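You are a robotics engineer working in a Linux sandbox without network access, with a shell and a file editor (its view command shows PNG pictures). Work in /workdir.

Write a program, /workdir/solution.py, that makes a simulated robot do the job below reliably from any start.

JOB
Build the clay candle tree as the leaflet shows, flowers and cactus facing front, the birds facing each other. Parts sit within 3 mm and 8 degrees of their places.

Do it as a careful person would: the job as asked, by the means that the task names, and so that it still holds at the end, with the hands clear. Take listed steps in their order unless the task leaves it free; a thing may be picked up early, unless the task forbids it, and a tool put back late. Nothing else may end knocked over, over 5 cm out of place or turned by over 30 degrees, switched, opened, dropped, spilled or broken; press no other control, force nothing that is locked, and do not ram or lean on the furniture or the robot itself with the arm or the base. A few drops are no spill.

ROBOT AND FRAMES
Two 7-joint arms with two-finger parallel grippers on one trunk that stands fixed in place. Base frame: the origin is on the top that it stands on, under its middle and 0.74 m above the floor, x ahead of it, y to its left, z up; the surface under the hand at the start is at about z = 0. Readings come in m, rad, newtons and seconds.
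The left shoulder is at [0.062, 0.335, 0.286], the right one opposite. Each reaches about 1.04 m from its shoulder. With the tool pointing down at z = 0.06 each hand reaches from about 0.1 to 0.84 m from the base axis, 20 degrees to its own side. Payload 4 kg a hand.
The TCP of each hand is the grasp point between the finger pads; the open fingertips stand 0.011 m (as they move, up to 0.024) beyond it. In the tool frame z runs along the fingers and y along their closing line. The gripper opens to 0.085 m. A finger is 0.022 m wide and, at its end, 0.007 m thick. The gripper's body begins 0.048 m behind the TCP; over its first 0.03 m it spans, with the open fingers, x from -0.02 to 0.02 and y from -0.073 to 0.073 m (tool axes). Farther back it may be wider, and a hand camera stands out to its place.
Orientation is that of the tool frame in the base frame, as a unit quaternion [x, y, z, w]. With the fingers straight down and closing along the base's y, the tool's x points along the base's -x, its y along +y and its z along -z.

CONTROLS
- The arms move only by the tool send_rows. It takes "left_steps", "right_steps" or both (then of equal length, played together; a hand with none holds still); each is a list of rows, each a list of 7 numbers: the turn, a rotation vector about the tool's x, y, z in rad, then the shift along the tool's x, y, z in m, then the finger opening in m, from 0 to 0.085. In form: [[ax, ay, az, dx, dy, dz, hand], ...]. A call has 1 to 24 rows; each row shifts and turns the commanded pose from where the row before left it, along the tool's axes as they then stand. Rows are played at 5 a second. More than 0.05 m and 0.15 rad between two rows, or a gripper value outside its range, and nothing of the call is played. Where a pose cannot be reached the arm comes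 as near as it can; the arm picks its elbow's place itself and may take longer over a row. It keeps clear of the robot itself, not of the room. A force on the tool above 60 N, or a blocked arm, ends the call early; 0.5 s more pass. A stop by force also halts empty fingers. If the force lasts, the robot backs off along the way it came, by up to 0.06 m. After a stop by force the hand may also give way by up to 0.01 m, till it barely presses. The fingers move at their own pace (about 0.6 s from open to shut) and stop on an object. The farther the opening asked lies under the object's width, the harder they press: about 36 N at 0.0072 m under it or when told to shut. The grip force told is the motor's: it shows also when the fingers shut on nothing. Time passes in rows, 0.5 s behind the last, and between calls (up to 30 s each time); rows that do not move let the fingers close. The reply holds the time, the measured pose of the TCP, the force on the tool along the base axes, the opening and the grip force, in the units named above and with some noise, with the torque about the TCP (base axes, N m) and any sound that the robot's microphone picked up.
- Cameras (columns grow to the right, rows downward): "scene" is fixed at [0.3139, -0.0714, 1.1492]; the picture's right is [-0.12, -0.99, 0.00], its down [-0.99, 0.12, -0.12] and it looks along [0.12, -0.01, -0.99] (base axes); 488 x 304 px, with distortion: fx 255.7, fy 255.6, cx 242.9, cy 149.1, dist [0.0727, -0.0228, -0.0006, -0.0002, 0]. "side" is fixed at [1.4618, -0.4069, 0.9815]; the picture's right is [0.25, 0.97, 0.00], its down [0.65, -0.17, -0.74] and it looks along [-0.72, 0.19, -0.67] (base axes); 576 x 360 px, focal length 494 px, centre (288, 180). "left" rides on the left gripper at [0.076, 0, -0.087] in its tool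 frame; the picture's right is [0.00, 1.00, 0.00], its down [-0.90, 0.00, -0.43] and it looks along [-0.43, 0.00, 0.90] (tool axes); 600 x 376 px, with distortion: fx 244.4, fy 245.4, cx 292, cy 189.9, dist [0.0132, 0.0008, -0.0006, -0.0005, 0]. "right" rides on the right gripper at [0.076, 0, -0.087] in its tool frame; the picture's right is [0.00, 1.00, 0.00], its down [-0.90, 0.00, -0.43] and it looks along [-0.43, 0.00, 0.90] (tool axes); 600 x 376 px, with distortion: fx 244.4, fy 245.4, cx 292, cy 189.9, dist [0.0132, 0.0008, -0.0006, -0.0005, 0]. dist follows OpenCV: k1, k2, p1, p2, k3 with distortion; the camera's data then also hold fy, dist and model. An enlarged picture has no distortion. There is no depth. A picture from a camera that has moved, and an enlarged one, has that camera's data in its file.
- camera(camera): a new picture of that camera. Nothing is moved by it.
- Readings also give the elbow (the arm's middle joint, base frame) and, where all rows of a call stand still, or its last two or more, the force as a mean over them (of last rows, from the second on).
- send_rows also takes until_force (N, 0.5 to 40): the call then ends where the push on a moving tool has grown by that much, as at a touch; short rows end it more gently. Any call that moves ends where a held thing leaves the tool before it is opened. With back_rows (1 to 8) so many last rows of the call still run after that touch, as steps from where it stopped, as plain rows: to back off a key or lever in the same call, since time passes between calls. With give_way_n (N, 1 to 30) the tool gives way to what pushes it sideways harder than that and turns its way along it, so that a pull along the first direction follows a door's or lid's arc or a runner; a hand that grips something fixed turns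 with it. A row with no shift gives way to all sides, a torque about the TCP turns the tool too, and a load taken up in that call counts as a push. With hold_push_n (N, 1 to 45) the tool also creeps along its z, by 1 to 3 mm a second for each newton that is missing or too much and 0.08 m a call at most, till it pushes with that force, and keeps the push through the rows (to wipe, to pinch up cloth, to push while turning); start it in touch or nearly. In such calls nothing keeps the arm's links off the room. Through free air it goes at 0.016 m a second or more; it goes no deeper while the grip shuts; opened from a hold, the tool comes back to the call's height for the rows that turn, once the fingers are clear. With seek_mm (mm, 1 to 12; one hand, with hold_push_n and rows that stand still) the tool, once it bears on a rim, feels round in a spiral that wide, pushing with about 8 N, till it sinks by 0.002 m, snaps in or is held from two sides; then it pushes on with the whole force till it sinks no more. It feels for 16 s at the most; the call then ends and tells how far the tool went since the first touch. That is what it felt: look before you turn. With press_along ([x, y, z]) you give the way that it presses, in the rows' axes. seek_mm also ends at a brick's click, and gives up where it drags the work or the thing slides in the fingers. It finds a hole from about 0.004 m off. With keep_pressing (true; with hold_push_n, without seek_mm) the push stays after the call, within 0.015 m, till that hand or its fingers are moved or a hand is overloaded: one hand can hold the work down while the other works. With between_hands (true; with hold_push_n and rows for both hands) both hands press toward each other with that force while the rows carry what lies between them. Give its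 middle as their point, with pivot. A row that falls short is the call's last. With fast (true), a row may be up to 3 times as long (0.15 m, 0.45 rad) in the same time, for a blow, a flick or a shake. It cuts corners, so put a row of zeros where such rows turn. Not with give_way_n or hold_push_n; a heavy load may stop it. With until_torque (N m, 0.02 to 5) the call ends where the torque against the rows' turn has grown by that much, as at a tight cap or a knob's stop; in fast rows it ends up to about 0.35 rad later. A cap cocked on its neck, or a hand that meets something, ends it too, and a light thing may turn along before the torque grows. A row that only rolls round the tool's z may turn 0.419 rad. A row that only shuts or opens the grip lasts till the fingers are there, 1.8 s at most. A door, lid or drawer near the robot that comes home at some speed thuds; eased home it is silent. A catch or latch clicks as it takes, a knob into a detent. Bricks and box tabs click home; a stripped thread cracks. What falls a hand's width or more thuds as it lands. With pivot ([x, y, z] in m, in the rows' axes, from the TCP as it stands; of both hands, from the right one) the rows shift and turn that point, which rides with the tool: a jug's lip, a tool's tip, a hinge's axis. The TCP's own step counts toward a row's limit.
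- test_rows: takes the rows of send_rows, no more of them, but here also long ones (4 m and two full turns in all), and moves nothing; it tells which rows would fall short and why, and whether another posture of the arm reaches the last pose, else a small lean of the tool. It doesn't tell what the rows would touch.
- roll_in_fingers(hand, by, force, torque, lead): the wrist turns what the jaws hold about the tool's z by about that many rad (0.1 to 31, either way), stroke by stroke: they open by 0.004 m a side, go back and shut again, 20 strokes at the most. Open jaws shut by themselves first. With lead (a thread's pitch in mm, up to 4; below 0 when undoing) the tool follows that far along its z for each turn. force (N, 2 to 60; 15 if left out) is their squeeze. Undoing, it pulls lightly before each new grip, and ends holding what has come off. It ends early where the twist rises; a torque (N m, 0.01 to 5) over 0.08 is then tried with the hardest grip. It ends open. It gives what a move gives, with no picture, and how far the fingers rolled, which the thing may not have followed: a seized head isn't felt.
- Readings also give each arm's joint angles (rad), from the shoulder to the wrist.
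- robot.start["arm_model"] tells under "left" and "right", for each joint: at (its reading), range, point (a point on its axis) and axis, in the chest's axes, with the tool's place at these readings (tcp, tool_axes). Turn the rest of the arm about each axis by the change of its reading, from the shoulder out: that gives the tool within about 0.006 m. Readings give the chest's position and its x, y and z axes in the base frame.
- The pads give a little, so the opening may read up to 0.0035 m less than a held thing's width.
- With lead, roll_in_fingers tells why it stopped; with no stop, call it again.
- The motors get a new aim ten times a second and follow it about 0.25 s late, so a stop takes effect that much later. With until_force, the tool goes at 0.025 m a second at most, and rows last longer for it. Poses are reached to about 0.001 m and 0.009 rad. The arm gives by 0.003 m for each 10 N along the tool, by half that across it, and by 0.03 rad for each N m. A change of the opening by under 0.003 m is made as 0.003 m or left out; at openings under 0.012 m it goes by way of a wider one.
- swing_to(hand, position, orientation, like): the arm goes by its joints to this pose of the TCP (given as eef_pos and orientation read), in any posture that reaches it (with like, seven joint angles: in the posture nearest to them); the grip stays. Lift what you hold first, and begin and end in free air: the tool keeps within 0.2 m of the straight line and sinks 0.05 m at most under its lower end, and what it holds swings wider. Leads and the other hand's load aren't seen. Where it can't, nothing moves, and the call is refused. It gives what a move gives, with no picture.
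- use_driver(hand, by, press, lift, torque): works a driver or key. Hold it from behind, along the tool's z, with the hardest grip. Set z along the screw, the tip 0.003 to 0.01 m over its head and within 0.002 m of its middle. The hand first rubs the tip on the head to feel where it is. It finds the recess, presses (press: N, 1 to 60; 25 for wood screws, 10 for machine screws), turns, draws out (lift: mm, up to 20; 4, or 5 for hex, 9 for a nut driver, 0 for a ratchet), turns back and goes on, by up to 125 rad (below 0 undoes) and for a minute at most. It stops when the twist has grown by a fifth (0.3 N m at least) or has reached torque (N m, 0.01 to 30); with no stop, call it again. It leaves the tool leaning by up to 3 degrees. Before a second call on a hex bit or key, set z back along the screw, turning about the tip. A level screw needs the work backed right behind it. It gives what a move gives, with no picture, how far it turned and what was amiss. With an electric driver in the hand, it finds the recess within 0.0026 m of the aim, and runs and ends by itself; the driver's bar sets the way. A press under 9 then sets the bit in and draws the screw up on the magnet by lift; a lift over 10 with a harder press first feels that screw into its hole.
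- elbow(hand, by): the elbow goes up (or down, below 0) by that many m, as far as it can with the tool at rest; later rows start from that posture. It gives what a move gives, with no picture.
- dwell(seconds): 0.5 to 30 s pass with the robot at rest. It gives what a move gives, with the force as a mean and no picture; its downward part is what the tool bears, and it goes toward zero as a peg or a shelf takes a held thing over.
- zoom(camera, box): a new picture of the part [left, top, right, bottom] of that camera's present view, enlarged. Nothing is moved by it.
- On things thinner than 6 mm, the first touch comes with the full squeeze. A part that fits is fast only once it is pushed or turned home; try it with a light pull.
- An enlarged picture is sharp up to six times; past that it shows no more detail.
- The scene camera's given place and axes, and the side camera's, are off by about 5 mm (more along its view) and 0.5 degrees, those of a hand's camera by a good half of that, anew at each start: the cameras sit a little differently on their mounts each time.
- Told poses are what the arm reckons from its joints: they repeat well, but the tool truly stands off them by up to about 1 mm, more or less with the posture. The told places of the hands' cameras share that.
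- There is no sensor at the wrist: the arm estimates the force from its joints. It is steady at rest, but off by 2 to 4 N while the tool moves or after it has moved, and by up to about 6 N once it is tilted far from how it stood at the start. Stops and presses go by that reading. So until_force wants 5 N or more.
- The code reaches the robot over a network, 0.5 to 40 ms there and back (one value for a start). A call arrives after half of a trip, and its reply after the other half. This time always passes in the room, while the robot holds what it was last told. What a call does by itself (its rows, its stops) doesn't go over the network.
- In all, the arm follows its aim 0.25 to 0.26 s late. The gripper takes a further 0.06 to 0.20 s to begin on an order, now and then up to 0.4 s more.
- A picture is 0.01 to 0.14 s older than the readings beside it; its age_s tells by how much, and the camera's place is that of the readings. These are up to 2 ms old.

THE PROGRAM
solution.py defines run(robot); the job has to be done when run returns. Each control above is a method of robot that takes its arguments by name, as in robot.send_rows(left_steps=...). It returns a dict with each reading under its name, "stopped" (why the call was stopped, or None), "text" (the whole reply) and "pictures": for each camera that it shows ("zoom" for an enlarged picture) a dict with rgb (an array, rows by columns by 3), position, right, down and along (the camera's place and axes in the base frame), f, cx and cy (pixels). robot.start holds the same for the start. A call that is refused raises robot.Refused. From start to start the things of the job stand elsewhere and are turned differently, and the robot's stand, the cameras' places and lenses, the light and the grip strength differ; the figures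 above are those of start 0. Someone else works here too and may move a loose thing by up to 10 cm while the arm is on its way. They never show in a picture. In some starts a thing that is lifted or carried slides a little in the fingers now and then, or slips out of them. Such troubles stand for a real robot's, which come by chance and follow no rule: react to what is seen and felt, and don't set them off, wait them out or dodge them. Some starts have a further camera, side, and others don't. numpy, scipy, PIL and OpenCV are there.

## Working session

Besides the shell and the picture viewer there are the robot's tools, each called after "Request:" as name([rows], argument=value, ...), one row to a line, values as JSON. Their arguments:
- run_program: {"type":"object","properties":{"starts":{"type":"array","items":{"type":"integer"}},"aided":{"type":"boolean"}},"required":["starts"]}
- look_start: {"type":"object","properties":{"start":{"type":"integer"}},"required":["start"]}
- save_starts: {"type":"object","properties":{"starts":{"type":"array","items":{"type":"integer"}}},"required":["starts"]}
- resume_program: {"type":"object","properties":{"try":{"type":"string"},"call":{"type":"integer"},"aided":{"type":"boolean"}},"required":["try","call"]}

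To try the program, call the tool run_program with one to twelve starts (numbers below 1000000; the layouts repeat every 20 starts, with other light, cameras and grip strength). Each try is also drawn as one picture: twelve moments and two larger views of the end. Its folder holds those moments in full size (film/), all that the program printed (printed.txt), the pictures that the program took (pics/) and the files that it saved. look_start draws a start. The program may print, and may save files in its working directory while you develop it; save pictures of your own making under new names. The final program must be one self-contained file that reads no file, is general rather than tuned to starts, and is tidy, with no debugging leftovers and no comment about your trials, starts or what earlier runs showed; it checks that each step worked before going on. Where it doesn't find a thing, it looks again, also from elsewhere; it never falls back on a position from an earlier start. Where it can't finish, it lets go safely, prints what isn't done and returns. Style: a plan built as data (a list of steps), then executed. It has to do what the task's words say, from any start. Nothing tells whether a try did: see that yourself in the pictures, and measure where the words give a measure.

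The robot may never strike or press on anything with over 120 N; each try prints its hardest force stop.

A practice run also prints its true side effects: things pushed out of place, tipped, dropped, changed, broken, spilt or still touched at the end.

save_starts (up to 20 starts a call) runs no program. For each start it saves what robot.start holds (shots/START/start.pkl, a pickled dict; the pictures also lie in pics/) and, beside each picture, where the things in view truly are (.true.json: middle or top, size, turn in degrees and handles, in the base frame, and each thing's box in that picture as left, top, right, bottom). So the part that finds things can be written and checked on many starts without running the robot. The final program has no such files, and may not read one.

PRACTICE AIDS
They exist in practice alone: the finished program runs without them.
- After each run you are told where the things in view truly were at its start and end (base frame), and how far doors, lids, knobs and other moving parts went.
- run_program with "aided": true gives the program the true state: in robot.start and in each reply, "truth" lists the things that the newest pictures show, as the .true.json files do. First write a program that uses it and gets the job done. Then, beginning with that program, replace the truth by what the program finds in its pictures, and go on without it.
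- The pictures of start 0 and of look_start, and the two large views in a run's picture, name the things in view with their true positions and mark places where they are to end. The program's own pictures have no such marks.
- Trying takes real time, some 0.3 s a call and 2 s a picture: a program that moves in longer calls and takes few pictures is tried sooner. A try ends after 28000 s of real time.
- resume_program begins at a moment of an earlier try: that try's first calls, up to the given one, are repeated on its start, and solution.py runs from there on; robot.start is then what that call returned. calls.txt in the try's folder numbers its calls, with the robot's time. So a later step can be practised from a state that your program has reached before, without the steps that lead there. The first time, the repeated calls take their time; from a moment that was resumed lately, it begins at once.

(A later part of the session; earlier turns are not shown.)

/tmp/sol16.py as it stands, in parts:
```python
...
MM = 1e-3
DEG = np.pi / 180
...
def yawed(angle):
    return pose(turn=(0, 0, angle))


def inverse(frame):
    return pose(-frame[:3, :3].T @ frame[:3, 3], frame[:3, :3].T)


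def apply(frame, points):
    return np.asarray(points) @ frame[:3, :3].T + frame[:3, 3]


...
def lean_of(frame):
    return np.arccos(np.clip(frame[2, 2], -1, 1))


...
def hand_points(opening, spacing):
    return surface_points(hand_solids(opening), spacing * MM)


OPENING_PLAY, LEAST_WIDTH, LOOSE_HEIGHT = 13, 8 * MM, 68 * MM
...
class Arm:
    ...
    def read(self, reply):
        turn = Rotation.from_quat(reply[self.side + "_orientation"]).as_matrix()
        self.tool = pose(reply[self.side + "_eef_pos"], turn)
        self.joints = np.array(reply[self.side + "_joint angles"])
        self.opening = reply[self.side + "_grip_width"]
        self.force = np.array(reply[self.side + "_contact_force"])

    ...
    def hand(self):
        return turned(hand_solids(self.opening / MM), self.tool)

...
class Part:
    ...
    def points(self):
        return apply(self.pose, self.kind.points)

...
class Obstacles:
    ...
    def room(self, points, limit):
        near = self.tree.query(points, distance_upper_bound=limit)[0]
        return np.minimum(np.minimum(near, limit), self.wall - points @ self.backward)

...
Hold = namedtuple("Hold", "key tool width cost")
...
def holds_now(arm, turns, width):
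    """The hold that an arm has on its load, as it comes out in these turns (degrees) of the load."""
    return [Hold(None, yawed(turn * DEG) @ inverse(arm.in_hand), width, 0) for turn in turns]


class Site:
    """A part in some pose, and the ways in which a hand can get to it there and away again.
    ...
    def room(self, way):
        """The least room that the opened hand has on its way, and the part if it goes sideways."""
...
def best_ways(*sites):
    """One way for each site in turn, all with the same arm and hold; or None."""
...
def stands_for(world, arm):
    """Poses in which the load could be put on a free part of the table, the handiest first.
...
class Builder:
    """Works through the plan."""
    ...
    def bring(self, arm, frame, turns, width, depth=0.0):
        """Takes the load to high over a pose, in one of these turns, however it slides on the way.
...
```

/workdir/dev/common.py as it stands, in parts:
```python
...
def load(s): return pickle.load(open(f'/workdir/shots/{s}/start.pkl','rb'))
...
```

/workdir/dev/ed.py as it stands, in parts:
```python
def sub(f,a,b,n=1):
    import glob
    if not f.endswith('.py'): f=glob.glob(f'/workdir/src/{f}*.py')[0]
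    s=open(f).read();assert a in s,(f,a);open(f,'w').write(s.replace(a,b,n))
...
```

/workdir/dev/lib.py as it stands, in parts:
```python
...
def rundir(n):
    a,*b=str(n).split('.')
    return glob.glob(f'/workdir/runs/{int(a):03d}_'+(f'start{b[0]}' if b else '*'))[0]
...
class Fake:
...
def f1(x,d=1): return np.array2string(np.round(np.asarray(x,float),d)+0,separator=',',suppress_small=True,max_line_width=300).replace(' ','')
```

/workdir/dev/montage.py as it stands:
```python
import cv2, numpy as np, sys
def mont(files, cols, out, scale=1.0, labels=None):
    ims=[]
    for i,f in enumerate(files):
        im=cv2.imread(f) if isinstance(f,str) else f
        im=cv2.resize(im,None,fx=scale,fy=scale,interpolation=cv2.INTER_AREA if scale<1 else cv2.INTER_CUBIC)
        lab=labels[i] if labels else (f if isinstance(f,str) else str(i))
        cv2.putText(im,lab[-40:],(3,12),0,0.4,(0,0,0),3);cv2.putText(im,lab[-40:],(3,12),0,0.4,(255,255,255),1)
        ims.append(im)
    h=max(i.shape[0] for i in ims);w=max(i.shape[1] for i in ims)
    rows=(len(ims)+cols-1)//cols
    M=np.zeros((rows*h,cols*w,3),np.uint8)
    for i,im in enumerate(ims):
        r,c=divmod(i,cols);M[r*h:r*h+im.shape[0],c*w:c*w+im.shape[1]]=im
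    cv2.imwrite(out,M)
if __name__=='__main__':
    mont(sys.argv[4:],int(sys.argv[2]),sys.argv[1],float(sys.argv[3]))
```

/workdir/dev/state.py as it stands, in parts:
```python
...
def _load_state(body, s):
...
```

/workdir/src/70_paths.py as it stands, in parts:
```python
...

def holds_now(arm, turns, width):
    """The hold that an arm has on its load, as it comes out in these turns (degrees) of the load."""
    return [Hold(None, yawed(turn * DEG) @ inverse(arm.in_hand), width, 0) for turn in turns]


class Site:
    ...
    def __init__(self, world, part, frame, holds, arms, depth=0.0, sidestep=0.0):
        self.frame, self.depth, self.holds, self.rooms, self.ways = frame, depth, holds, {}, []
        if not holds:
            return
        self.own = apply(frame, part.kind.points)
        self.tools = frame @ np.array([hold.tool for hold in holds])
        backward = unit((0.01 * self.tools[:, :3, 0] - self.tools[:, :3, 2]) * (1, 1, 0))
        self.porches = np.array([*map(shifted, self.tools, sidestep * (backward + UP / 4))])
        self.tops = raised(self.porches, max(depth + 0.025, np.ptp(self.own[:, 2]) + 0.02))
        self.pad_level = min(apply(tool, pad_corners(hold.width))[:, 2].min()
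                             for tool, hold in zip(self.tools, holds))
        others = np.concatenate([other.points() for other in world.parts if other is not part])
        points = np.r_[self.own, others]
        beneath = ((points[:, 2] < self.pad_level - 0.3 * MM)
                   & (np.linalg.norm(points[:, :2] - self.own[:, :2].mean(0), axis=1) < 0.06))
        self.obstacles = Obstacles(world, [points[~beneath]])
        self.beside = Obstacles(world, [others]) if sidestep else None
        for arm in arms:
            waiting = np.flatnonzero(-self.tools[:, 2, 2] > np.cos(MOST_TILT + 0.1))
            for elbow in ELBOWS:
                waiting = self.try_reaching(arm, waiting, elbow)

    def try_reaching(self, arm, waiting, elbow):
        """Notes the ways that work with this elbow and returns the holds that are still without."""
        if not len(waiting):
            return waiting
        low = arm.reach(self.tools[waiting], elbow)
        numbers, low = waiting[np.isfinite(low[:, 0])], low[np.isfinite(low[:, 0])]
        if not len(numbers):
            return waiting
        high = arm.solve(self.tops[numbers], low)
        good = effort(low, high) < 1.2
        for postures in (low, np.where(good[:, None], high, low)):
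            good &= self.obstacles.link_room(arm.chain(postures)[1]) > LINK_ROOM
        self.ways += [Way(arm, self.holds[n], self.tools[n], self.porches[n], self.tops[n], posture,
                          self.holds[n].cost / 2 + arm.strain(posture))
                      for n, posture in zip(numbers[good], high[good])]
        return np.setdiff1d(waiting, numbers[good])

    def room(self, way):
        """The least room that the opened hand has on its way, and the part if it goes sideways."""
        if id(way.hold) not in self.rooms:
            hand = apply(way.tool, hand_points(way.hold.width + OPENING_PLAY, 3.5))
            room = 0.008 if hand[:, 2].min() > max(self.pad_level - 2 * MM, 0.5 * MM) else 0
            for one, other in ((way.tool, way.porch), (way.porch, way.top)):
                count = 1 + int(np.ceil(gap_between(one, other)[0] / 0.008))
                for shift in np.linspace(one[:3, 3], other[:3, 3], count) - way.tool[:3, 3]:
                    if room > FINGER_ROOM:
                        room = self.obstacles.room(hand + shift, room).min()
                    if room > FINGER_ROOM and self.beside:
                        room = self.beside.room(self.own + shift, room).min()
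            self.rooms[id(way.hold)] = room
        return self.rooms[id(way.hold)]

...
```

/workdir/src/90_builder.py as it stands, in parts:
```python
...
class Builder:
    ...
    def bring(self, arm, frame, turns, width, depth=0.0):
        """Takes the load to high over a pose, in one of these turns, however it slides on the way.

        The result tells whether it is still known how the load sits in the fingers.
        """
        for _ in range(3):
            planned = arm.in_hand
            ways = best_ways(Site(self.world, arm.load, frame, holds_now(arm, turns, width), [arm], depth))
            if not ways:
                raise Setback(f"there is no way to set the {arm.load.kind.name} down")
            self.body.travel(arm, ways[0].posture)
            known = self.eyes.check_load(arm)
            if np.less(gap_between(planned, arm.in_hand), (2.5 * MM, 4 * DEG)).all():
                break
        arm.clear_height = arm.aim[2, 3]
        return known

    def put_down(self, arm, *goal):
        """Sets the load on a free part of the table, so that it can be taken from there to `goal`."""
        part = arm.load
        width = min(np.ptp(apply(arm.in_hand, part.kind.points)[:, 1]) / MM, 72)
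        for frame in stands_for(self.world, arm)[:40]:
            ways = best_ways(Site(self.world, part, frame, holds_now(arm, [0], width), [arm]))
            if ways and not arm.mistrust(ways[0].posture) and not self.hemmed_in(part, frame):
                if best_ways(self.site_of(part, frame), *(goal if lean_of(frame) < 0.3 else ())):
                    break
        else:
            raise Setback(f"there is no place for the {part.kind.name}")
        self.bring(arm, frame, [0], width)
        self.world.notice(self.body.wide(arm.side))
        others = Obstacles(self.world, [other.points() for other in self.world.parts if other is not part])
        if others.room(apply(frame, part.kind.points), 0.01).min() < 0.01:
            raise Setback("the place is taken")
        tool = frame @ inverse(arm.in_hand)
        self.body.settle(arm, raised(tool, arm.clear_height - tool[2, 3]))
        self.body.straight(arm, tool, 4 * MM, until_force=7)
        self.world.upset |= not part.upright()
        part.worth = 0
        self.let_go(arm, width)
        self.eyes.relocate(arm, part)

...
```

```bash
cd /workdir; cat src/85_survey.py
```

```text
# ---------------------------------------------------------------- finding and measuring things

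GOOD_FIT, LEAST_LIKENESS = 0.45, 0.25
MOST_TURN, MOST_SWAY = 5 * DEG, 1.8 * MM
MOUNT_PLAY = freedom(np.eye(4), (3, 3, 4), (0.4, 0.4, 0.4))


def standing_play(shift, turn, lean=0.1):
    return freedom(np.eye(4), (shift, shift, 0.3), (lean, lean, turn))


def level_with(tool):
    """The tool's turn as it would be without its lean."""
    return pointing_down(np.arctan2(tool[1, 1], tool[0, 1]), 0)


class Surveyor:
    """Keeps the knowledge of the world true with the hands' cameras."""

    def __init__(self, body):
        self.body, self.world, self.arms = body, body.world, body.arms

    def inspect(self, camera):
        """Takes a wide look, and closer ones at all that is coloured and not yet well known."""
        view = self.body.wide(camera)
        if self.world.unexplored > LOOSE_HEIGHT:
            self.world.find_furniture(view)
        self.world.notice(view)
        spots = self.world.unexplained(view)
        for _ in range(3):
            if not len(spots) or self.world.complete():
                break
            pixels = view.project(spots)
            together = (np.abs(pixels[:, None] - pixels) < view.size / 8).all(2)
            chosen = together[together.sum(1).argmax()]
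            self.world.notice(self.body.enlarged(camera, spots[chosen], 3))
            spots = spots[~chosen]
        return view

    def explore(self, point, distance, arms, *aim):
        """Inspects a place from a new side; the result is the wide view, if an arm got there."""
        arm = self.body.look_at(point, distance, arms, *aim)
        return arm and self.inspect(arm.side)

    def search(self, kind, near=(), count=1):
        """Looks round, from ever new places, till so many loose parts of this kind are known."""
        sweep = [apply(self.world.table, (x, y, 0)) for y in (-0.15, 0.1) for x in (0, 0.35, -0.35)]
        places, followed = [(point, 0.42) for point in [*near, *sweep]], [UP]
        while len(self.world.loose(kind)) < count:
            if not places or len(followed) > 10:
                self.world.upset = True
                raise Setback(f"no {kind.name} is to be seen")
            view = self.explore(*places.pop(0), self.arms)
            for spot in self.world.unexplained(view, [kind.colour])[:2] if view else []:
                if np.linalg.norm(followed - spot, axis=1).min() > 0.08:
                    followed.append(spot)
                    places.insert(0, (spot, 0.28))

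    def look_for_missed(self):
        """Looks over the parts that are in doubt on the tree, and for those that have gone astray."""
        self.review()
        while self.world.missed:
            part = self.world.missed.pop()
            place = part.middle() * (1, 1, 0)
            self.search(part.kind, [place, place], self.world.unbuilt(part.kind))

    def calibrate(self, arm):
        """Learns how an arm's camera sits from its finger pads and from several views of the foot."""
        self.search(FOOT)
        foot = max(self.world.loose(FOOT), key=lambda part: part.worth)
        foot_views, pad_views, openings = [], [], []
        for distance, tilt, aside in ((0.36, 10, -0.55), (0.36, 10, 0.55), (0.3, 35, 0)):
            if self.explore(foot.middle() - UP * 0.03, distance, [arm], tilt, aside):
                foot_views.append(self.body.enlarged(arm.side, foot.points()))
                pad_views.append(self.body.enlarged(arm.side, corners_of(arm.hand()[:2])))
                openings.append(arm.opening / MM)
                pad_views[-1].frame, pad_views[-1].robot = arm.mount, hand_solids(openings[-1])[2:]
        if len(foot_views) < 2:
            raise Setback("the foot cannot be looked at")
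        first = refine(pad_views, pads(np.mean(openings), BLACK), np.eye(4), FIXED, (), (6, 3, 1.5, 1), MOUNT_PLAY)
        if first.agreement < GOOD_FIT:
            first = Fit(None, 0, np.eye(4), MOUNT_PLAY)
        views, frame = [view.moved(first.mount) for view in foot_views], foot.pose
        for reaches in ((14, 7, 3), (7, 3, 1.5, 1)):
            fit = refine(views, FOOT.solids, flattened(frame), standing_play(12, 3),
                         self.world.around(foot), reaches, first.mount_free)
            frame = keyed_turn([view.moved(fit.mount) for view in views], FOOT, fit.pose)
        if fit.agreement < GOOD_FIT:
            foot.worth = 0
            raise Setback("the foot could not be measured")
        foot.pose, foot.worth = fit.pose, 1
        arm.mount, arm.calibrated = arm.mount @ first.mount @ fit.mount, True

    def get_ready(self):
        """Learns the furniture, the cameras' mounts and the foot."""
        if self.world.unexplored > LOOSE_HEIGHT:
            for camera in ("scene", "left", "right"):
                self.world.find_furniture(self.body.wide(camera, self.body.robot.start["pictures"][camera]))
            self.explore(apply(self.world.table, (0, 0.1, 0)), 0.5, self.arms)
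            self.world.find_furniture(self.body.wide("scene"))
            self.world.unexplored = LOOSE_HEIGHT
        for arm in sorted(self.arms, key=lambda arm: gap_between(arm.tool, self.world.table)[0]):
            if not arm.calibrated:
                self.calibrate(arm)
        foot = max(self.world.loose(FOOT), key=lambda part: part.worth)
        foot.base = self.world.built["foot"] = foot

    def measure(self, part, views, play, reaches=(4, 2, 1), borne=()):
        """Fits a part, with those `borne` by it, to the views, and tells whether that went well."""
        solids = part.kind.solids + [s for other in borne for s in turned(other.solids(), inverse(part.pose))]
        fit = refine(views, solids, part.pose, play, self.world.around(part, *borne), reaches)
        if fit.agreement > GOOD_FIT:
            self.world.move(part, fit.pose)
        return fit.agreement > GOOD_FIT

    def measure_foot(self, views, *play):
        """Measures the foot with what is on its pins or, if that does not show, the tree as a whole."""
        foot = self.world.built["foot"]
        self.world.move(foot, flattened(foot.pose))
        whole = [part for part in self.world.built.values() if part is not foot]
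        on_pins = [part for part in whole if part.base is foot and part.step.place[2] == DISC_TOP]
        return any(self.measure(foot, views, *play, borne=borne) for borne in (on_pins, whole))

    def measure_seated(self, part, views, play, reaches=(4, 2, 1)):
        """Measures a built part, which may be off its seat by `play` (mm, lean and turn in degrees)."""
        shift, lean, turn = play
        self.world.reseat(part)
        free = freedom(part.pose, [shift] * 3, (lean, lean, turn * part.kind.has_front))
        return self.measure(part, views, free, reaches)

    def measure_tree(self, views, base):
        """Measures the foot and then, one by one, the parts from there up to `base`."""
        if base.kind is not FOOT:
            self.measure_tree(views, base.base)
            self.measure_seated(base, views, (0.3, 0.3, 1.5))
        elif not self.measure_foot(views, standing_play(2, 0.5)):
            self.world.tree_astray = True
            raise Setback("the tree is not where it was")

    def find_tree(self):
        foot = self.world.built["foot"]
        arm = self.body.look_at(foot.middle() - UP * 0.05, 0.45, [arm for arm in self.arms if not arm.load])
        if arm:
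            self.world.follow_tree(self.body.wide(arm.side))
            view = self.body.enlarged(arm.side, foot.points(), 2)
            self.world.tree_astray = not self.measure_foot([view], standing_play(12, 4), (14, 7, 3, 1.5))
        if self.world.tree_astray:
            raise Setback("the tree is not to be found")

    def relocate(self, arm, part):
        """Measures a part from close by, before it is taken."""
        kind = part.kind
        self.world.notice(self.body.wide(arm.side))
        if part in self.world.parts and part.kind is kind:
            view = self.body.enlarged(arm.side, part.points(), 4)
            spin = freedom(part.pose, (0, 0, 0), (0, 0, 10 * kind.has_front))
            play = standing_play(4, 0) if part.upright() else standing_play(4, 12, 3)
            if self.measure(part, [view], np.r_[play, spin], (6, 3, 1.5)):
                if len(kind.keys) and part.upright():
                    part.pose = keyed_turn([view], kind, part.pose)
                    self.measure(part, [view], standing_play(1, 3), (1, 0.7))
                part.worth = FULL_WORTH
                return
        if part.kind is kind:
            self.world.miss(part)
        raise Setback(f"the {kind.name} is not where it was")

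    def note_load(self, arm, part):
        """Measures how a part sits between the fingers that have just closed on it, if it does."""
        view = self.body.enlarged(arm.side, part.points())
        play = (freedom(level_with(arm.tool), (0.3, 1.5, 0.3), (0, 0, 8 * bool(part.kind.symmetry)))
                if part.upright() else freedom(np.eye(4), (2, 2, 1), (4, 4, 8)))
        fits = self.measure(part, [view], play, (3, 1.5, 0.8))
        arm.in_hand, arm.as_taken = inverse(arm.tool) @ part.pose, (view, arm.tool, part.pose)
        return fits

    def check_load(self, arm):
        """Follows how the held part has slid in the fingers, and tells whether it could."""
        part, (before, tool, frame) = arm.load, arm.as_taken
        centre = apply(frame, UP * apply(inverse(frame), tool[:3, 3])[2])
        free = np.r_[freedom(level_with(tool), (1.2, 0.4, 4), (0.7, 4, 0)),
                     freedom(frame, (0, 0, 0), (0, 0, 7 * bool(part.kind.symmetry)))]
        now = self.body.enlarged(arm.side, part.points())
        twist, alike = slide_between(before, now, turned(part.kind.solids, frame), centre, free)
        if alike > LEAST_LIKENESS:
            arm.in_hand = inverse(tool) @ nudged(pose(centre), twist) @ shifted(frame, -centre)
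            part.pose = arm.tool @ arm.in_hand
        return alike > LEAST_LIKENESS

    def past_load(self, arm, points):
        """An enlarged picture in which the held part counts as a piece of the robot."""
        view = self.body.enlarged(arm.side, points)
        view.robot += arm.carried()
        return view

    def bough_yields(self, arm):
        """Whether the load presses the long bough down, which has some play on the rod."""
        bough, place = self.world.built["long bough"], arm.load.pose[:3, 3]
        borne = self.world.borne_by(bough)
        view = self.past_load(arm, bough.points()[np.linalg.norm(bough.points() - place, axis=1) < 0.09])
        solids = turned([s for part in [bough] + borne for s in part.solids()], inverse(bough.pose))
        fit = refine([view], solids, bough.pose, freedom(bough.pose, [0.3] * 3, (0.5, 3, 0.7)),
                     self.world.around(bough, *borne), (8, 4, 2, 1))
        return fit.agreement < GOOD_FIT or place[2] - apply(fit.pose @ inverse(bough.pose), place)[2] > 3.5 * MM

    def judge(self, part, view):
        """Lifts the doubt on a built part as far as a view shows it on its seat."""
        if self.measure_seated(part, [view], (0.6, 1.5, 5), (4, 2, 1.2)):
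            sway = gap_between(part.pose, self.world.straightening(part) @ part.pose)[0]
            askew = part.kind not in BOUGHS and abs(self.world.off_turn(part)) > MOST_TURN
            part.state = min(part.state, CROOKED if askew or sway > MOST_SWAY else RIGHT)

    def review(self):
        """Looks at the built parts in doubt from several sides, till each is seen to sit right.

        Those that are never seen on their seats count as missed.
        """
        built = list(self.world.built.values())
        parts = [part for part in built if part.state == DOUBTFUL]
        for tilt in (35, 25, 15, 5):
            parts = [part for part in parts if part.state != RIGHT]
            if not parts:
                return
            middle = np.concatenate([part.points() for part in parts]).mean(0)
            arm = self.body.look_at(middle, 0.3, self.arms, tilt)
            if arm:
                view = self.body.enlarged(arm.side, np.concatenate([part.points() for part in built]))
                self.measure_tree([view], self.world.built["foot"])
                for bough in [part for part in built if part.kind in BOUGHS and part not in parts]:
                    self.measure_seated(bough, [view], (0.3, 0.3, 1.5))
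                for part in parts:
                    close = len(parts) < 5 and part.kind not in BOUGHS
                    self.judge(part, self.body.enlarged(arm.side, part.points(), 4) if close else view)
        for part in parts:
            if part.state == DOUBTFUL and part in self.world.parts:
                self.world.upset = True
                self.world.miss(part)
```

```bash
cd /workdir; cat dev/lib.py dev/replay.py dev/tr.py dev/grip2.py dev/sum.py dev/ed.py; cat dev/t28.py
```

```text
import glob,sys
sys.path.insert(0,'/workdir/dev')
from common import loadpic,load,truth
from montage import mont
for _f in sorted(glob.glob('/workdir/src/*.py')):
    exec(compile(open(_f).read(),_f,'exec'),globals())
NM={'clay tree foot':'foot','clay cactus':'cactus','clay pineapple':'pineapple','yellow clay flower':'yellow flower','pink clay flower':'pink flower','clay bird':'bird','candle cup':'cup','red candle':'candle'}
KN={k.name:k for k in KIT}
def edge_overlay(im,view,solids,col=(0,255,255),scale=1):
    v=View(view.frame,view.focal*scale,view.centre*scale,view.size*scale)
    d,w=render(v,solids)
    e=(w!=np.roll(w,1,0))|(w!=np.roll(w,1,1))
    im[e]=col
    return im

import pickle,os,re,time
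def rundir(n):
    a,*b=str(n).split('.')
    return glob.glob(f'/workdir/runs/{int(a):03d}_'+(f'start{b[0]}' if b else '*'))[0]
def start_of(n):
    r=rundir(n)
    st=pickle.load(open(r+'/start.pkl','rb')) if os.path.exists(r+'/start.pkl') else dict(load(int(r.split('start')[-1])))
    st['pictures']={os.path.basename(f)[4:-4]:loadpic(f) for f in glob.glob(r+'/pics/000_*.png')}
    return st
def calls_of(n):
    """yields (call number, name, kw, reply with pictures)"""
    r=rundir(n);files=[f for f in sorted(glob.glob(r+'/pics/*.png'),key=lambda f:int(os.path.basename(f).split('_')[0])) if not os.path.basename(f).startswith('000_')];i=0;c=0
    for name,kw,rep in pickle.load(open(r+'/replies.pkl','rb')):
        if isinstance(rep,str): yield c,name,kw,rep;continue
        c+=1
        if name in('camera','zoom'):
            f=files[i];i+=1;rep['file']=f
        yield c,name,kw,rep
class Fake:
    class Refused(Exception): pass
    def __init__(s,n): s.start=start_of(n)
def replay(n,upto=10**9):
    """yields (call, body, camera, is_zoom, picture loader)"""
    b=Body(Fake(n))
    for cam in('scene','left','right'): b.world.find_furniture(b.wide(cam,b.robot.start['pictures'][cam]))
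    for c,name,kw,rep in calls_of(n):
        if c>upto: break
        if isinstance(rep,str): continue
        if 'left_eef_pos' in rep:
            for a in b.arms: a.read(rep)
        if 'file' in rep and rep['file'] is not None: yield c,b,kw['camera'],name=='zoom',(lambda f=rep['file']:loadpic(f))
def hooks():
    os.makedirs('/tmp/ov',exist_ok=True)
    for f in glob.glob('/tmp/ov/*'): os.remove(f)
    exec(open('/workdir/dev/hooks.py').read().replace('with open("log.txt", "a") as f:\n        f.write(line + "\\n")','print(line)'),globals())
    _ST['dir']='/tmp/ov/'
def fits_of(n):
    """the fits of a run with their views rebuilt; and the tool poses per call"""
    files={};reps={}
    for c,name,kw,rep in calls_of(n):
        if isinstance(rep,str): continue
        reps[c]=(name,kw,rep)
        if 'file' in rep: files[c]=rep['file']
    def mk(v):
        frame,focal,centre,size,grey,robot,call=v
        rgb=View.of(loadpic(files[call])).rgb
        return View(frame,focal,centre,size,rgb,grey,[Solid(*s) for s in robot])
    out=[]
    for c,name,views,solids,guess,free,others,reaches,p,agree in pickle.load(open(rundir(n)+'/fits.pkl','rb')):
        out.append(dict(c=c,name=name,views=(lambda views=views:[mk(v) for v in views]),solids=[Solid(*s) for s in solids],guess=guess,free=free,others=[Solid(*s) for s in others],reaches=reaches,pose=p,agree=agree))
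    return out,reps
def tool_of(reps,c,side):
    while side+'_eef_pos' not in reps[c][2]: c-=1
    r=reps[c][2];return pose(r[side+'_eef_pos'],Rotation.from_quat(r[side+'_orientation']).as_matrix())
def f1(x,d=1): return np.array2string(np.round(np.asarray(x,float),d)+0,separator=',',suppress_small=True,max_line_width=300).replace(' ','')
"""replay.py solution run.start : reruns a recorded try offline and dumps the state at each setback"""
import sys,os,pickle,glob
sys.path.insert(0,'/workdir/dev')
import lib
src=open(sys.argv[1]).read()+open('/workdir/dev/state.py').read()
n=sys.argv[2];R=lib.rundir(n);os.makedirs('/tmp/rp'+n,exist_ok=True);os.chdir('/tmp/rp'+n);open('log.txt','w').close()
G={};exec(compile(src,'sol','exec'),G);G['_overlay']=lambda *a:None
class Done(BaseException): pass
class Robot:
    class Refused(Exception): pass
    def __init__(s): s.start=lib.start_of(n);s.it=lib.calls_of(n)
    def __getattr__(s,name):
        def call(**kw):
            try: c,nm,k,rep=next(s.it)
            except StopIteration: raise Done
            if nm!=name: print('diverged',c,nm,name);raise Done
            if isinstance(rep,str): raise s.Refused(rep)
            if 'file' in rep: rep['pictures']={'zoom' if name=='zoom' else kw['camera']:lib.loadpic(rep['file'])}
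            return rep
        return call
B={}
G['_wrap'](G['Body'],'__init__',lambda s,*a:B.update(b=s))
old=G['Setback'].__init__
def sb(self,*a):
    f=f"{R}/state_{G['_ST']['n']}.pkl"
    if not os.path.exists(f): pickle.dump(G['_dump_state'](B['b']),open(f,'wb'))
    old(self,*a)
G['Setback'].__init__=sb
try: G['_run'](G['_Proxy'](Robot()))
except Done: pass
print(n,G['_ST']['n'],sorted(os.path.basename(f) for f in glob.glob(R+'/state_*')))
"""tr.py run.start from to name...: truth of named things over calls"""
import sys,pickle,glob,numpy as np
a,b=sys.argv[1].split('.')
r=glob.glob(f'/workdir/runs/{int(a):03d}_start{b}')[0]
lo,hi=int(sys.argv[2]),int(sys.argv[3]);names=sys.argv[4:]
c=0;last={}
for name,kw,rep in pickle.load(open(r+'/replies.pkl','rb')):
    if isinstance(rep,str): continue
    c+=1
    if lo<=c<=hi and rep.get('truth'):
        T=rep['truth'];T=T if isinstance(T,list) else T.get('things',T)
        out=[]
        for t in T:
            if any(n in t['name'] for n in names):
                s=' '.join(f"{k[:4]}={np.round(np.array(v)*1000).astype(int).tolist() if k in('middle','top','size') else v}" for k,v in t.items() if k not in('name','box','boxes','handles') and 'box' not in k)
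                if s not in last: out.append(t['name']+' '+s);last[s]=1
        if out: print(c,name,kw.get('camera',''),' | '.join(out))

_SECOND = set()
_site_of, _b_init = Builder.site_of, Builder.__init__
def _init2(self, robot):
    _b_init(self, robot)
    rng = np.random.default_rng(int(abs(robot.start["pictures"]["scene"]["position"][0]) * 1e6))
    _SECOND.update([[CACTUS], [BIRD], [YELLOW_FLOWER], []][rng.integers(4)])
    _log("NOTE second grip for", *[k.name for k in _SECOND])
def _site2(self, part, frame):
    if part.kind in _SECOND and part.base is None:
        site = Site(self.world, part, frame, holds_of(part.kind, 1), self.arms)
        if best_ways(site):
            return site
    return _site_of(self, part, frame)
Builder.site_of, Builder.__init__ = _site2, _init2
_wrap(Builder, "pick", lambda s, k, out, part, *g: _SECOND.discard(part.kind))
"""sum.py run [starts]: short account of what went wrong"""
import sys,glob,re
n=int(sys.argv[1])
for r in sorted(glob.glob(f'/workdir/runs/{n:03d}_start*'),key=lambda r:int(r.split('start')[-1].split('_')[0])):
    s=r.split('start')[-1]
    if sys.argv[2:] and s not in sys.argv[2:]: continue
    L=open(r+'/log.txt').read().split('\n');out=[];step='';stops=0;placed=0
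    for l in L:
        w=l.split()
        if len(w)<3: continue
        if w[2]=='STEP': step=l.split('STEP ')[1].split(' cpu')[0]
        elif w[2]=='PLACED': placed+=1
        elif w[2]=='STOPPED':
            if 'as was asked' in l: t=f'touch({step})'
            else: t=f'{w[0]}:STOP '+l.split('): ')[-1][:28]
            out.append(t)
        elif w[2] in('SETBACK','EVENT','REFUSED','NOTE'): out.append(f"{w[0]}:"+('' if w[2]=='SETBACK' else w[2][0]+' ')+' '.join(w[3:]).replace('.,',',').replace('.]',']').replace('clay ','')[:90]+(f' ({step})' if w[2]=='SETBACK' else ''))
        elif 'Error' in l: out.append(l[:150])
    o2=[]
    for t in out:
        k=t.split(':',1)[-1]
        if o2 and o2[-1][1]==k: o2[-1][2]+=1
        else: o2.append([t,k,1])
    print(f'== {s}: placed {placed};',L[-2].split(None,0)[0].strip() if len(L)>1 else '','|',' | '.join(t+(f' x{c}' if c>1 else '') for t,k,c in o2))
def sub(f,a,b,n=1):
    import glob
    if not f.endswith('.py'): f=glob.glob(f'/workdir/src/{f}*.py')[0]
    s=open(f).read();assert a in s,(f,a);open(f,'w').write(s.replace(a,b,n))
def between(f,a,b,new):
    import glob
    if not f.endswith('.py'): f=glob.glob(f'/workdir/src/{f}*.py')[0]
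    s=open(f).read();i=s.index(a);j=s.index(b,i+1) if b else len(s);open(f,'w').write(s[:i]+new+s[j:])
"""planning on made-up layouts: t28.py seed..."""
from t4 import *
W=pickle.load(open('/workdir/dev/layouts.pkl','rb'));D=load(0)
def synth(seed):
    rng=np.random.default_rng(seed)
    if seed<20: A=B=W[seed]
    else: A,B=W[rng.integers(20)],W[rng.integers(14)]
    arms=[Arm(h,D) for h in('left','right')];w=World(arms);w.table=A['table'];w.leaflet=A['leaflet'];w.unexplored=0
    fix=[(a.foot[:2],.066) for a in arms]+[(np.zeros(2),.071),(np.array([-.085,0]),.05)]
    LF=cKDTree(apply(w.leaflet,LEAFLET_POINTS)[:,:2])
    for n,p in B['parts']:
        k=KN[n]
        if seed>=20:
          p0=A['table']@inverse(B['table'])@p
          for t in range(300):
            p=shifted(p0,np.r_[rng.normal(size=2)*(.01+t*.001),0])@yawed(rng.uniform(-np.pi,np.pi) if k not in BOUGHS else rng.normal()*.1)
            P=apply(p,k.points[::4])[:,:2]
            if LF.query(P)[0].min()>.02 and all(np.linalg.norm(P-c,axis=1).min()>r+.03*(k is FOOT)+.03*(k is FOOT and c[0]>0) for c,r in fix) and w.over_table(apply(p,k.points[::4]),.01).all() and min(np.linalg.norm(p[:2,3]-a.foot[:2]) for a in arms)<.62\
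               and all(cKDTree(P).query(q.points()[::4,:2])[0].min()>.019 for q in w.parts if gap_between(q.pose,p)[0]<.35): break
        w.parts.append(Part(k,p,1))
    f=w.loose(FOOT)[0];f.base=w.built['foot']=f
    b=Builder.__new__(Builder);b.world=w;b.arms=arms;return b
def plan(s):
    B=synth(s);w=B.world;t0=time.time();out=[]
    for p in B.in_the_way():
        ok=best_ways(B.site_of(p,p.pose));out.append(('aside:' if ok else 'STUCK:')+p.kind.name.replace(' ','_')+f1(p.pose[:2,3]/MM,0).replace('.',''))
        if ok: w.parts.remove(p)
    for st in PLAN:
        tg=w.seat(st);c=sorted(w.loose(st.kind),key=lambda p:gap_between(p.pose,tg)[0]);res=None
        for p in c:
            a=B.site_of(p,p.pose);b=Site(w,p,tg,holds_of(p.kind),w.arms,st.depth*MM);ways=best_ways(a,b)
            if ways: res='side'*bool(a.beside);break
        if res is None:
            p=c[0] if c else Part(st.kind,tg,1);b=Site(w,p,tg,holds_of(p.kind),w.arms,st.depth*MM)
            wb=best_ways(b);wa=None
            for p in c:
                wa=best_ways(B.site_of(p,p.pose))
                if wa: break
            if c and not wa:
                keep=w.parts;w.parts=[q for q in keep if q.base or q is p];alone=best_ways(B.site_of(p,p.pose));w.parts=keep
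            res=('' if not c else ('stage' if wa[0].hold.width==p.kind.grips[0].width else 'grip2') if wa else ('room' if alone else 'NOPICK')+f1(p.pose[:2,3]/MM,0)+'%.0f'%(yaw_of(p.pose)/DEG))
            if not wb:
                keep=w.parts;w.parts=[q for q in keep if q.base or q is p];alone=best_ways(Site(w,p,tg,holds_of(p.kind),w.arms,st.depth*MM));w.parts=keep
                res+='/seatroom' if alone else '/NOPLACE'+f1(tg[:2,3]/MM,0)
        if res: out.append(''.join(x[0] for x in st.name.split())+'='+res.replace('.',''))
        if not c: w.parts.append(p)
        p.pose=tg;w.build_in(p,st)
    f=w.built['foot'].pose
    print(s,'foot',f1(f[:2,3]/MM,0).replace('.',''),'%.0f'%(yaw_of(f)/DEG),round(time.time()-t0),'s',' '.join(out),flush=True)
if __name__=='__main__':
    for s in map(int,sys.argv[1:]): plan(s)
```

```bash
cd /workdir; ls runs/016_start47/*.pkl runs/016_start45/*.pkl runs/016_start54/*.pkl runs/016_start51/*.pkl runs/016_start52/*.pkl runs/016_start55/*.pkl runs/016_start58/*.pkl runs/016_start59/*.pkl 2>&1 | tr '\n' ' '; df -h /workdir | tail -1; nproc
```

```text
runs/016_start45/fits.pkl runs/016_start45/replies.pkl runs/016_start45/start.pkl runs/016_start45/state_404.pkl runs/016_start45/state_424.pkl runs/016_start45/state_432.pkl runs/016_start45/state_437.pkl runs/016_start45/state_496.pkl runs/016_start47/fits.pkl runs/016_start47/replies.pkl runs/016_start47/start.pkl runs/016_start47/state_127.pkl runs/016_start47/state_164.pkl runs/016_start51/fits.pkl runs/016_start51/replies.pkl runs/016_start51/start.pkl runs/016_start52/fits.pkl runs/016_start52/replies.pkl runs/016_start52/start.pkl runs/016_start54/fits.pkl runs/016_start54/replies.pkl runs/016_start54/start.pkl runs/016_start55/fits.pkl runs/016_start55/replies.pkl runs/016_start55/start.pkl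 runs/016_start58/fits.pkl runs/016_start58/replies.pkl runs/016_start58/start.pkl runs/016_start59/fits.pkl runs/016_start59/replies.pkl runs/016_start59/start.pkl /dev/vda        252G  4.7G   77G   6% /
2
```

```bash
cd /workdir/dev; (for s in 54 51 52; do timeout 1500 ../py replay.py /tmp/sol16.py 16.$s; done > /tmp/rpA.txt 2>&1 &) ; cat > /tmp/a.py <<'EOF'
from lib import *
exec(open('/workdir/dev/state.py').read())
def builder(run,n):
    B=Builder(Fake(run));_load_state(B.body,pickle.load(open(rundir(run)+f'/state_{n}.pkl','rb')));return B
if __name__=='__main__':
  for run,n in(('16.47',164),('16.45',496)):
    B=builder(run,n);w=B.world
    arm=next(a for a in B.arms if a.load);part=arm.load
    tool=inverse(arm.in_hand)
    print(run,part.kind.name,'tool in part',f1(tool[:3,3]/MM),'z',f1(tool[:3,2],2),'y',f1(tool[:3,1],2),'x',f1(tool[:3,0],2),'width',arm.width)
    t=time.time();S=stands_for(w,arm);print(len(S),time.time()-t)
    width=min(np.ptp(apply(arm.in_hand,part.kind.points)[:,1])/MM,72);print('width',width)
    for frame in S[:12]:
        site=Site(w,part,frame,holds_now(arm,[0],width),[arm])
        print(f1(frame[:3,3]/MM),'lean %.1f'%(lean_of(frame)/DEG),len(site.ways),[f1(site.room(x)/MM) for x in site.ways],'pad',f1(site.pad_level/MM),'low',f1(apply(site.tools[0],hand_points(width+OPENING_PLAY,3.5))[:,2].min()/MM))
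EOF
cp /tmp/a.py st.py; ../py st.py
```

```text
16.47 long bough tool in part [-0.6,-10.9,32.6] z [0.05,1.,-0.01] y [1.,-0.05,0.] x [0.,0.01,1.] width 37
37 1.388547658920288
width 72
[418.5,-12.1,3.5] lean 13.5 1 ['0.'] pad 23.1 low 3.1
[383.5,23.5,3.5] lean 13.5 0 [] pad 23.1 low 3.1
[382.9,-47.2,3.5] lean 13.5 0 [] pad 23.1 low 3.1
[454.2,22.9,3.5] lean 13.5 1 ['0.'] pad 23.1 low 3.1
[347.8,-11.5,3.5] lean 13.5 0 [] pad 23.1 low 3.1
[489.2,-12.8,3.5] lean 13.5 0 [] pad 23.1 low 3.1
[419.1,58.6,3.5] lean 13.5 0 [] pad 23.1 low 3.1
[524.3,-48.4,3.5] lean 13.5 0 [] pad 23.1 low 3.1
[348.4,59.2,3.5] lean 13.5 1 ['0.'] pad 23.1 low 3.1
[452.9,-118.5,3.5] lean 13.5 1 ['0.'] pad 23.1 low 3.1
[418.5,-12.1,3.5] lean 13.5 1 ['0.'] pad 23.1 low 3.1
[453.6,-47.8,3.5] lean 13.5 0 [] pad 23.1 low 3.1
16.45 cup tool in part [-7.5,3.2,11.6] z [0.62,-0.29,0.73] y [-0.43,-0.91,0.] x [-0.66,0.31,0.69] width 42
581 0.616936206817627
width 41.89898840473413
[203.2,55.5,23.3] lean 60.7 0 [] pad 19.9 low 1.5
[202.6,126.2,23.3] lean 60.7 1 ['0.'] pad 19.9 low 1.5
[238.2,91.2,23.3] lean 60.7 0 [] pad 19.9 low 1.5
[309.5,21.1,23.3] lean 60.7 0 [] pad 19.9 low 1.5
[309.5,21.1,23.3] lean 60.7 1 ['0.'] pad 19.9 low 1.5
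[380.2,21.7,23.3] lean 60.7 0 [] pad 19.9 low 1.5
[309.5,21.1,23.3] lean 60.7 1 ['0.'] pad 19.9 low 1.5
[344.6,56.7,23.3] lean 60.7 0 [] pad 19.9 low 1.5
[451.6,-48.4,23.3] lean 60.7 0 [] pad 19.9 low 1.5
[308.9,91.8,23.3] lean 60.7 1 ['0.'] pad 19.9 low 1.5
[166.9,161.3,23.3] lean 60.7 1 ['0.'] pad 19.9 low 1.5
[452.8,-189.8,23.3] lean 60.7 0 [] pad 19.9 low 1.5
```

```bash
cd /workdir/dev; cat > /tmp/p.py <<'EOF'
from ed import *
sub('70','''        beneath = ((points[:, 2] < self.pad_level - 0.3 * MM)
                   & (np.linalg.norm(points[:, :2] - self.own[:, :2].mean(0), axis=1) < 0.06))
''','''        beneath = (points[:, 2] < self.pad_level - 0.3 * MM) & self.close_by(points)
''')
sub('70','''    def try_reaching(self''','''    def close_by(self, points):
        return np.linalg.norm(points[:, :2] - self.own[:, :2].mean(0), axis=1) < 0.06

    def try_reaching(self''')
sub('70','''            room = 0.008 if hand[:, 2].min() > max(self.pad_level - 2 * MM, 0.5 * MM) else 0
''','''            floor = np.maximum((self.pad_level - 2 * MM) * self.close_by(hand), 0.5 * MM)
            room = 0.008 if (hand[:, 2] > floor).all() else 0
''')
EOF
../py /tmp/p.py; ../py st.py; cat /tmp/rpA.txt
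```

```text
16.47 long bough tool in part [-0.6,-10.9,32.6] z [0.05,1.,-0.01] y [1.,-0.05,0.] x [0.,0.01,1.] width 37
37 1.48185133934021
width 72
[418.5,-12.1,3.5] lean 13.5 1 ['1.6'] pad 23.1 low 3.1
[383.5,23.5,3.5] lean 13.5 0 [] pad 23.1 low 3.1
[382.9,-47.2,3.5] lean 13.5 0 [] pad 23.1 low 3.1
[454.2,22.9,3.5] lean 13.5 1 ['1.6'] pad 23.1 low 3.1
[347.8,-11.5,3.5] lean 13.5 0 [] pad 23.1 low 3.1
[489.2,-12.8,3.5] lean 13.5 0 [] pad 23.1 low 3.1
[419.1,58.6,3.5] lean 13.5 0 [] pad 23.1 low 3.1
[524.3,-48.4,3.5] lean 13.5 0 [] pad 23.1 low 3.1
[348.4,59.2,3.5] lean 13.5 1 ['0.4'] pad 23.1 low 3.1
[452.9,-118.5,3.5] lean 13.5 1 ['0.3'] pad 23.1 low 3.1
[418.5,-12.1,3.5] lean 13.5 1 ['1.6'] pad 23.1 low 3.1
[453.6,-47.8,3.5] lean 13.5 0 [] pad 23.1 low 3.1
16.45 cup tool in part [-7.5,3.2,11.6] z [0.62,-0.29,0.73] y [-0.43,-0.91,0.] x [-0.66,0.31,0.69] width 42
581 0.5135741233825684
width 41.89898840473413
[203.2,55.5,23.3] lean 60.7 0 [] pad 19.9 low 1.5
[202.6,126.2,23.3] lean 60.7 1 ['6.2'] pad 19.9 low 1.5
[238.2,91.2,23.3] lean 60.7 0 [] pad 19.9 low 1.5
[309.5,21.1,23.3] lean 60.7 0 [] pad 19.9 low 1.5
[309.5,21.1,23.3] lean 60.7 1 ['6.2'] pad 19.9 low 1.5
[380.2,21.7,23.3] lean 60.7 0 [] pad 19.9 low 1.5
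[309.5,21.1,23.3] lean 60.7 1 ['6.2'] pad 19.9 low 1.5
[344.6,56.7,23.3] lean 60.7 0 [] pad 19.9 low 1.5
[451.6,-48.4,23.3] lean 60.7 0 [] pad 19.9 low 1.5
[308.9,91.8,23.3] lean 60.7 1 ['6.2'] pad 19.9 low 1.5
[166.9,161.3,23.3] lean 60.7 1 ['6.2'] pad 19.9 low 1.5
[452.8,-189.8,23.3] lean 60.7 0 [] pad 19.9 low 1.5
```

```bash
cd /workdir/dev; cat > /tmp/p.py <<'EOF'
from ed import *
sub('70','''def holds_now(arm, turns, width):
    """The hold that an arm has on its load, as it comes out in these turns (degrees) of the load."""
    return [Hold(None, yawed(turn * DEG) @ inverse(arm.in_hand), width, 0) for turn in turns]
''','''def holds_now(arm, turns, widths):
    """The hold that an arm has on its load, in these turns (degrees) of it and let go to these widths."""
    return [Hold(None, yawed(turn * DEG) @ inverse(arm.in_hand), width, 0) for turn in turns for width in widths]
''')
sub('90','holds_now(arm, turns, width), [arm], depth','holds_now(arm, turns, [width]), [arm], depth')
sub('90','''        part = arm.load
        width = min(np.ptp(apply(arm.in_hand, part.kind.points)[:, 1]) / MM, 72)
        for frame in stands_for(self.world, arm)[:40]:
            ways = best_ways(Site(self.world, part, frame, holds_now(arm, [0], width), [arm]))
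''','''        part, holds = arm.load, holds_now(arm, [0], range(arm.width, 73, 7))
        for frame in stands_for(self.world, arm)[:40]:
            ways = best_ways(Site(self.world, part, frame, holds, [arm]))
''')
sub('90','''        self.bring(arm, frame, [0], width)
''','''        width = ways[0].hold.width
        self.bring(arm, frame, [0], width)
''')
sub('/workdir/dev/st.py','''    width=min(np.ptp(apply(arm.in_hand,part.kind.points)[:,1])/MM,72);print('width',width)
''','''    width=arm.width
''')
sub('/workdir/dev/st.py','holds_now(arm,[0],width)','holds_now(arm,[0],range(width,73,7))')
EOF
../py /tmp/p.py; ../py st.py; cat /tmp/rpA.txt; grep -n "SETBACK" -B3 ../runs/016_start54/log.txt | head -20
```

```text
16.47 long bough tool in part [-0.6,-10.9,32.6] z [0.05,1.,-0.01] y [1.,-0.05,0.] x [0.,0.01,1.] width 37
37 1.5523524284362793
[418.5,-12.1,3.5] lean 13.5 6 ['4.4', '4.3', '4.6', '3.9', '2.2', '1.6'] pad 21.4 low 3.1
[383.5,23.5,3.5] lean 13.5 0 [] pad 21.4 low 3.1
[382.9,-47.2,3.5] lean 13.5 0 [] pad 21.4 low 3.1
[454.2,22.9,3.5] lean 13.5 6 ['4.4', '4.3', '4.6', '3.9', '2.2', '1.6'] pad 21.4 low 3.1
[347.8,-11.5,3.5] lean 13.5 0 [] pad 21.4 low 3.1
[489.2,-12.8,3.5] lean 13.5 0 [] pad 21.4 low 3.1
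[419.1,58.6,3.5] lean 13.5 0 [] pad 21.4 low 3.1
[524.3,-48.4,3.5] lean 13.5 0 [] pad 21.4 low 3.1
[348.4,59.2,3.5] lean 13.5 6 ['0.4', '0.4', '0.4', '0.4', '0.4', '0.4'] pad 21.4 low 3.1
[452.9,-118.5,3.5] lean 13.5 6 ['0.3', '0.3', '0.3', '0.3', '0.3', '0.3'] pad 21.4 low 3.1
[418.5,-12.1,3.5] lean 13.5 6 ['4.4', '4.3', '4.6', '3.9', '2.2', '1.6'] pad 21.4 low 3.1
[453.6,-47.8,3.5] lean 13.5 0 [] pad 21.4 low 3.1
16.45 cup tool in part [-7.5,3.2,11.6] z [0.62,-0.29,0.73] y [-0.43,-0.91,0.] x [-0.66,0.31,0.69] width 42
581 0.5924100875854492
[203.2,55.5,23.3] lean 60.7 0 [] pad 19.9 low 1.5
[202.6,126.2,23.3] lean 60.7 5 ['6.3', '8.', '8.', '8.', '8.'] pad 19.9 low 1.5
[238.2,91.2,23.3] lean 60.7 0 [] pad 19.9 low 1.5
[309.5,21.1,23.3] lean 60.7 0 [] pad 19.9 low 1.5
[309.5,21.1,23.3] lean 60.7 5 ['6.3', '8.', '8.', '8.', '8.'] pad 19.9 low 1.5
[380.2,21.7,23.3] lean 60.7 0 [] pad 19.9 low 1.5
[309.5,21.1,23.3] lean 60.7 5 ['6.3', '8.', '8.', '8.', '8.'] pad 19.9 low 1.5
[344.6,56.7,23.3] lean 60.7 0 [] pad 19.9 low 1.5
[451.6,-48.4,23.3] lean 60.7 0 [] pad 19.9 low 1.5
[308.9,91.8,23.3] lean 60.7 5 ['6.3', '8.', '8.', '8.', '8.'] pad 19.9 low 1.5
[166.9,161.3,23.3] lean 60.7 5 ['6.3', '8.', '8.', '8.', '8.'] pad 19.9 low 1.5
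[452.8,-189.8,23.3] lean 60.7 0 [] pad 19.9 low 1.5
101-  97  146.0   notice +pineapple[-114,270]0.60
102-  97  146.0   grip r 0.038 -> 0.0381 drift [0.,0.,0.][0.,0.,0.]
103-  98  150.6   swing l [0.2,-0.3,0.,1.55,0.,1.85,-0.58] off 0.01 [243.,292.,478.]
104:  98  150.6 SETBACK there is no free way
105-  98  150.6 STEP right pineapple cpu 127
106-  98  150.6   grip r 0.038 -> 0.0381 drift [0.,0.,0.][0.,0.,0.]
107:  98  150.6 SETBACK there is no free way
108-  98  150.6 STEP right pineapple cpu 216
109-  98  150.6   grip r 0.038 -> 0.0381 drift [0.,0.,0.][0.,0.,0.]
110:  98  150.6 SETBACK there is no free way
111-  98  150.6 STEP right pineapple cpu 297
112-  98  150.6   grip r 0.038 -> 0.0381 drift [0.,0.,0.][0.,0.,0.]
113:  98  150.6 SETBACK there is no free way
114-  98  150.6 STEP right pineapple cpu 379
115-  98  150.6   grip r 0.038 -> 0.0381 drift [0.,0.,0.][0.,0.,0.]
116:  98  150.6 SETBACK there is no free way
117-  98  150.6 STEP right pineapple cpu 470
118-  98  150.6   grip r 0.038 -> 0.0381 drift [0.,0.,0.][0.,0.,0.]
119:  98  150.6 SETBACK there is no free way
120-  98  150.6 STEP right pineapple cpu 559
```

```bash
cd /workdir/dev; sleep 200; cat /tmp/rpA.txt; ls ../runs/016_start54/*.pkl; sed -n 85,103p ../runs/016_start54/log.txt | cut -c1-200; cat t29.py
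```

```text
../runs/016_start54/fits.pkl
../runs/016_start54/replies.pkl
../runs/016_start54/start.pkl
../runs/016_start54/state_98.pkl
  82  123.1   fit foot 2 agree 0.91 moved [-0.2,0.1,0.7][-0.,0.,-0.1] at [332.9,-138.3,0.7] yaw -50.4 lean 0.0
  83  124.4   straight r 2.3 err [-0.5,-0.,0.2] [-0.3,0.1,0.] F [0.6,-1.4,1.7] 
  84  126.9   straight r 14.9 err [0.1,0.5,0.4] [-0.3,0.1,0.] F [-0.1,-1.3,0.9] {'until_force': 8}
  84  126.9   lowered True (0, 0, 0) height 0.7
  85  126.9   in hand [5.5,-0.1,40.9] change [-0.,0.,0.1][-0.,0.1,-0.] true [0.7,-0.9,-0.3] tilt 1 foot [0.1,-0.7,0.4] yaw 0.4 tilt 0 alike 0.70
  86  128.2   grip r 0.038 -> 0.0381 drift [0.1,0.1,-0.1][0.,0.,0.]
  87  129.5   straight r 72.0 err [-0.3,0.2,0.9] [0.1,-0.2,0.] F [-0.7,-0.4,1.2] 
  88  129.5   fit pineapple 1 agree 0.90 moved [0.2,0.7,0.1][0.,0.,0.] at [272.1,-131.8,23.8] yaw 24.7 lean 0.1
  88  129.5   judge left pineapple 0 [0.2,0.7,0.1][0.,0.,-0.] sway 0.0 true [-0.1,-1.2,-0.6] tilt 0
  88  129.5 PLACED left pineapple true [-0.1,-1.2,-0.6] tilt 0 base [0.1,-0.7,0.4] yaw 0.4 tilt 0
  88  129.5 STEP right pineapple cpu 44
  89  137.1   swing r [0.49,0.25,-0.46,1.83,0.1,1.32,0.84] off 0.02 [254.,-105.,249.]
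  90  139.1   swing r [0.2,0.05,0.,1.4,0.,1.7,0.68] off 0.10 [384.,-264.,435.]
  91  141.5   swing l [0.56,0.36,0.,1.51,-0.26,1.34,-1.28] off 0.00 [381.,34.,289.]
  93  141.5   notice +cup[603,-459]0.60
  95  146.0   swing l [0.63,-0.14,0.,2.08,-0.15,1.41,-0.58] off 0.03 [170.,191.,290.]
  97  146.0   notice +pineapple[-114,270]0.60
  97  146.0   grip r 0.038 -> 0.0381 drift [0.,0.,0.][0.,0.,0.]
  98  150.6   swing l [0.2,-0.3,0.,1.55,0.,1.85,-0.58] off 0.01 [243.,292.,478.]
from t28 import *
ims=[]
for s,x,y in eval(sys.argv[1]):
    w=synth(s).world
    for st in PLAN[:4]:
        p=Part(st.kind,w.seat(st),1);w.parts.append(p);w.build_in(p,st)
    v=View(pose((x*MM,y*MM,3))@pose(turn=(np.pi,0,0)),2200,(180,180),(360,360))
    S=w.around()+MAST[:-2]+[q for a in w.arms for q in a.column()];d,k=render(v,S)
    pal=np.array([(255,60,0),(0,160,0),(0,220,255),(0,120,255),(0,0,230),(180,80,255),(255,255,255),(0,0,0),(60,60,60),(0,0,0),(90,90,140),(170,170,170)],np.uint8)
    im=pal[np.array([q.colour for q in S]+[11])[k]];im[(k!=np.roll(k,1,0))|(k!=np.roll(k,1,1))]//=2
    cv2.putText(im,str(s),(5,20),0,.7,(0,0,0),2);cv2.circle(im,(180,180),24,(0,0,0));ims.append(im)
while len(ims)%4: ims.append(ims[0]*0)
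cv2.imwrite('/tmp/m.png',np.vstack([np.hstack(ims[i:i+4]) for i in range(0,len(ims),4)]))
```

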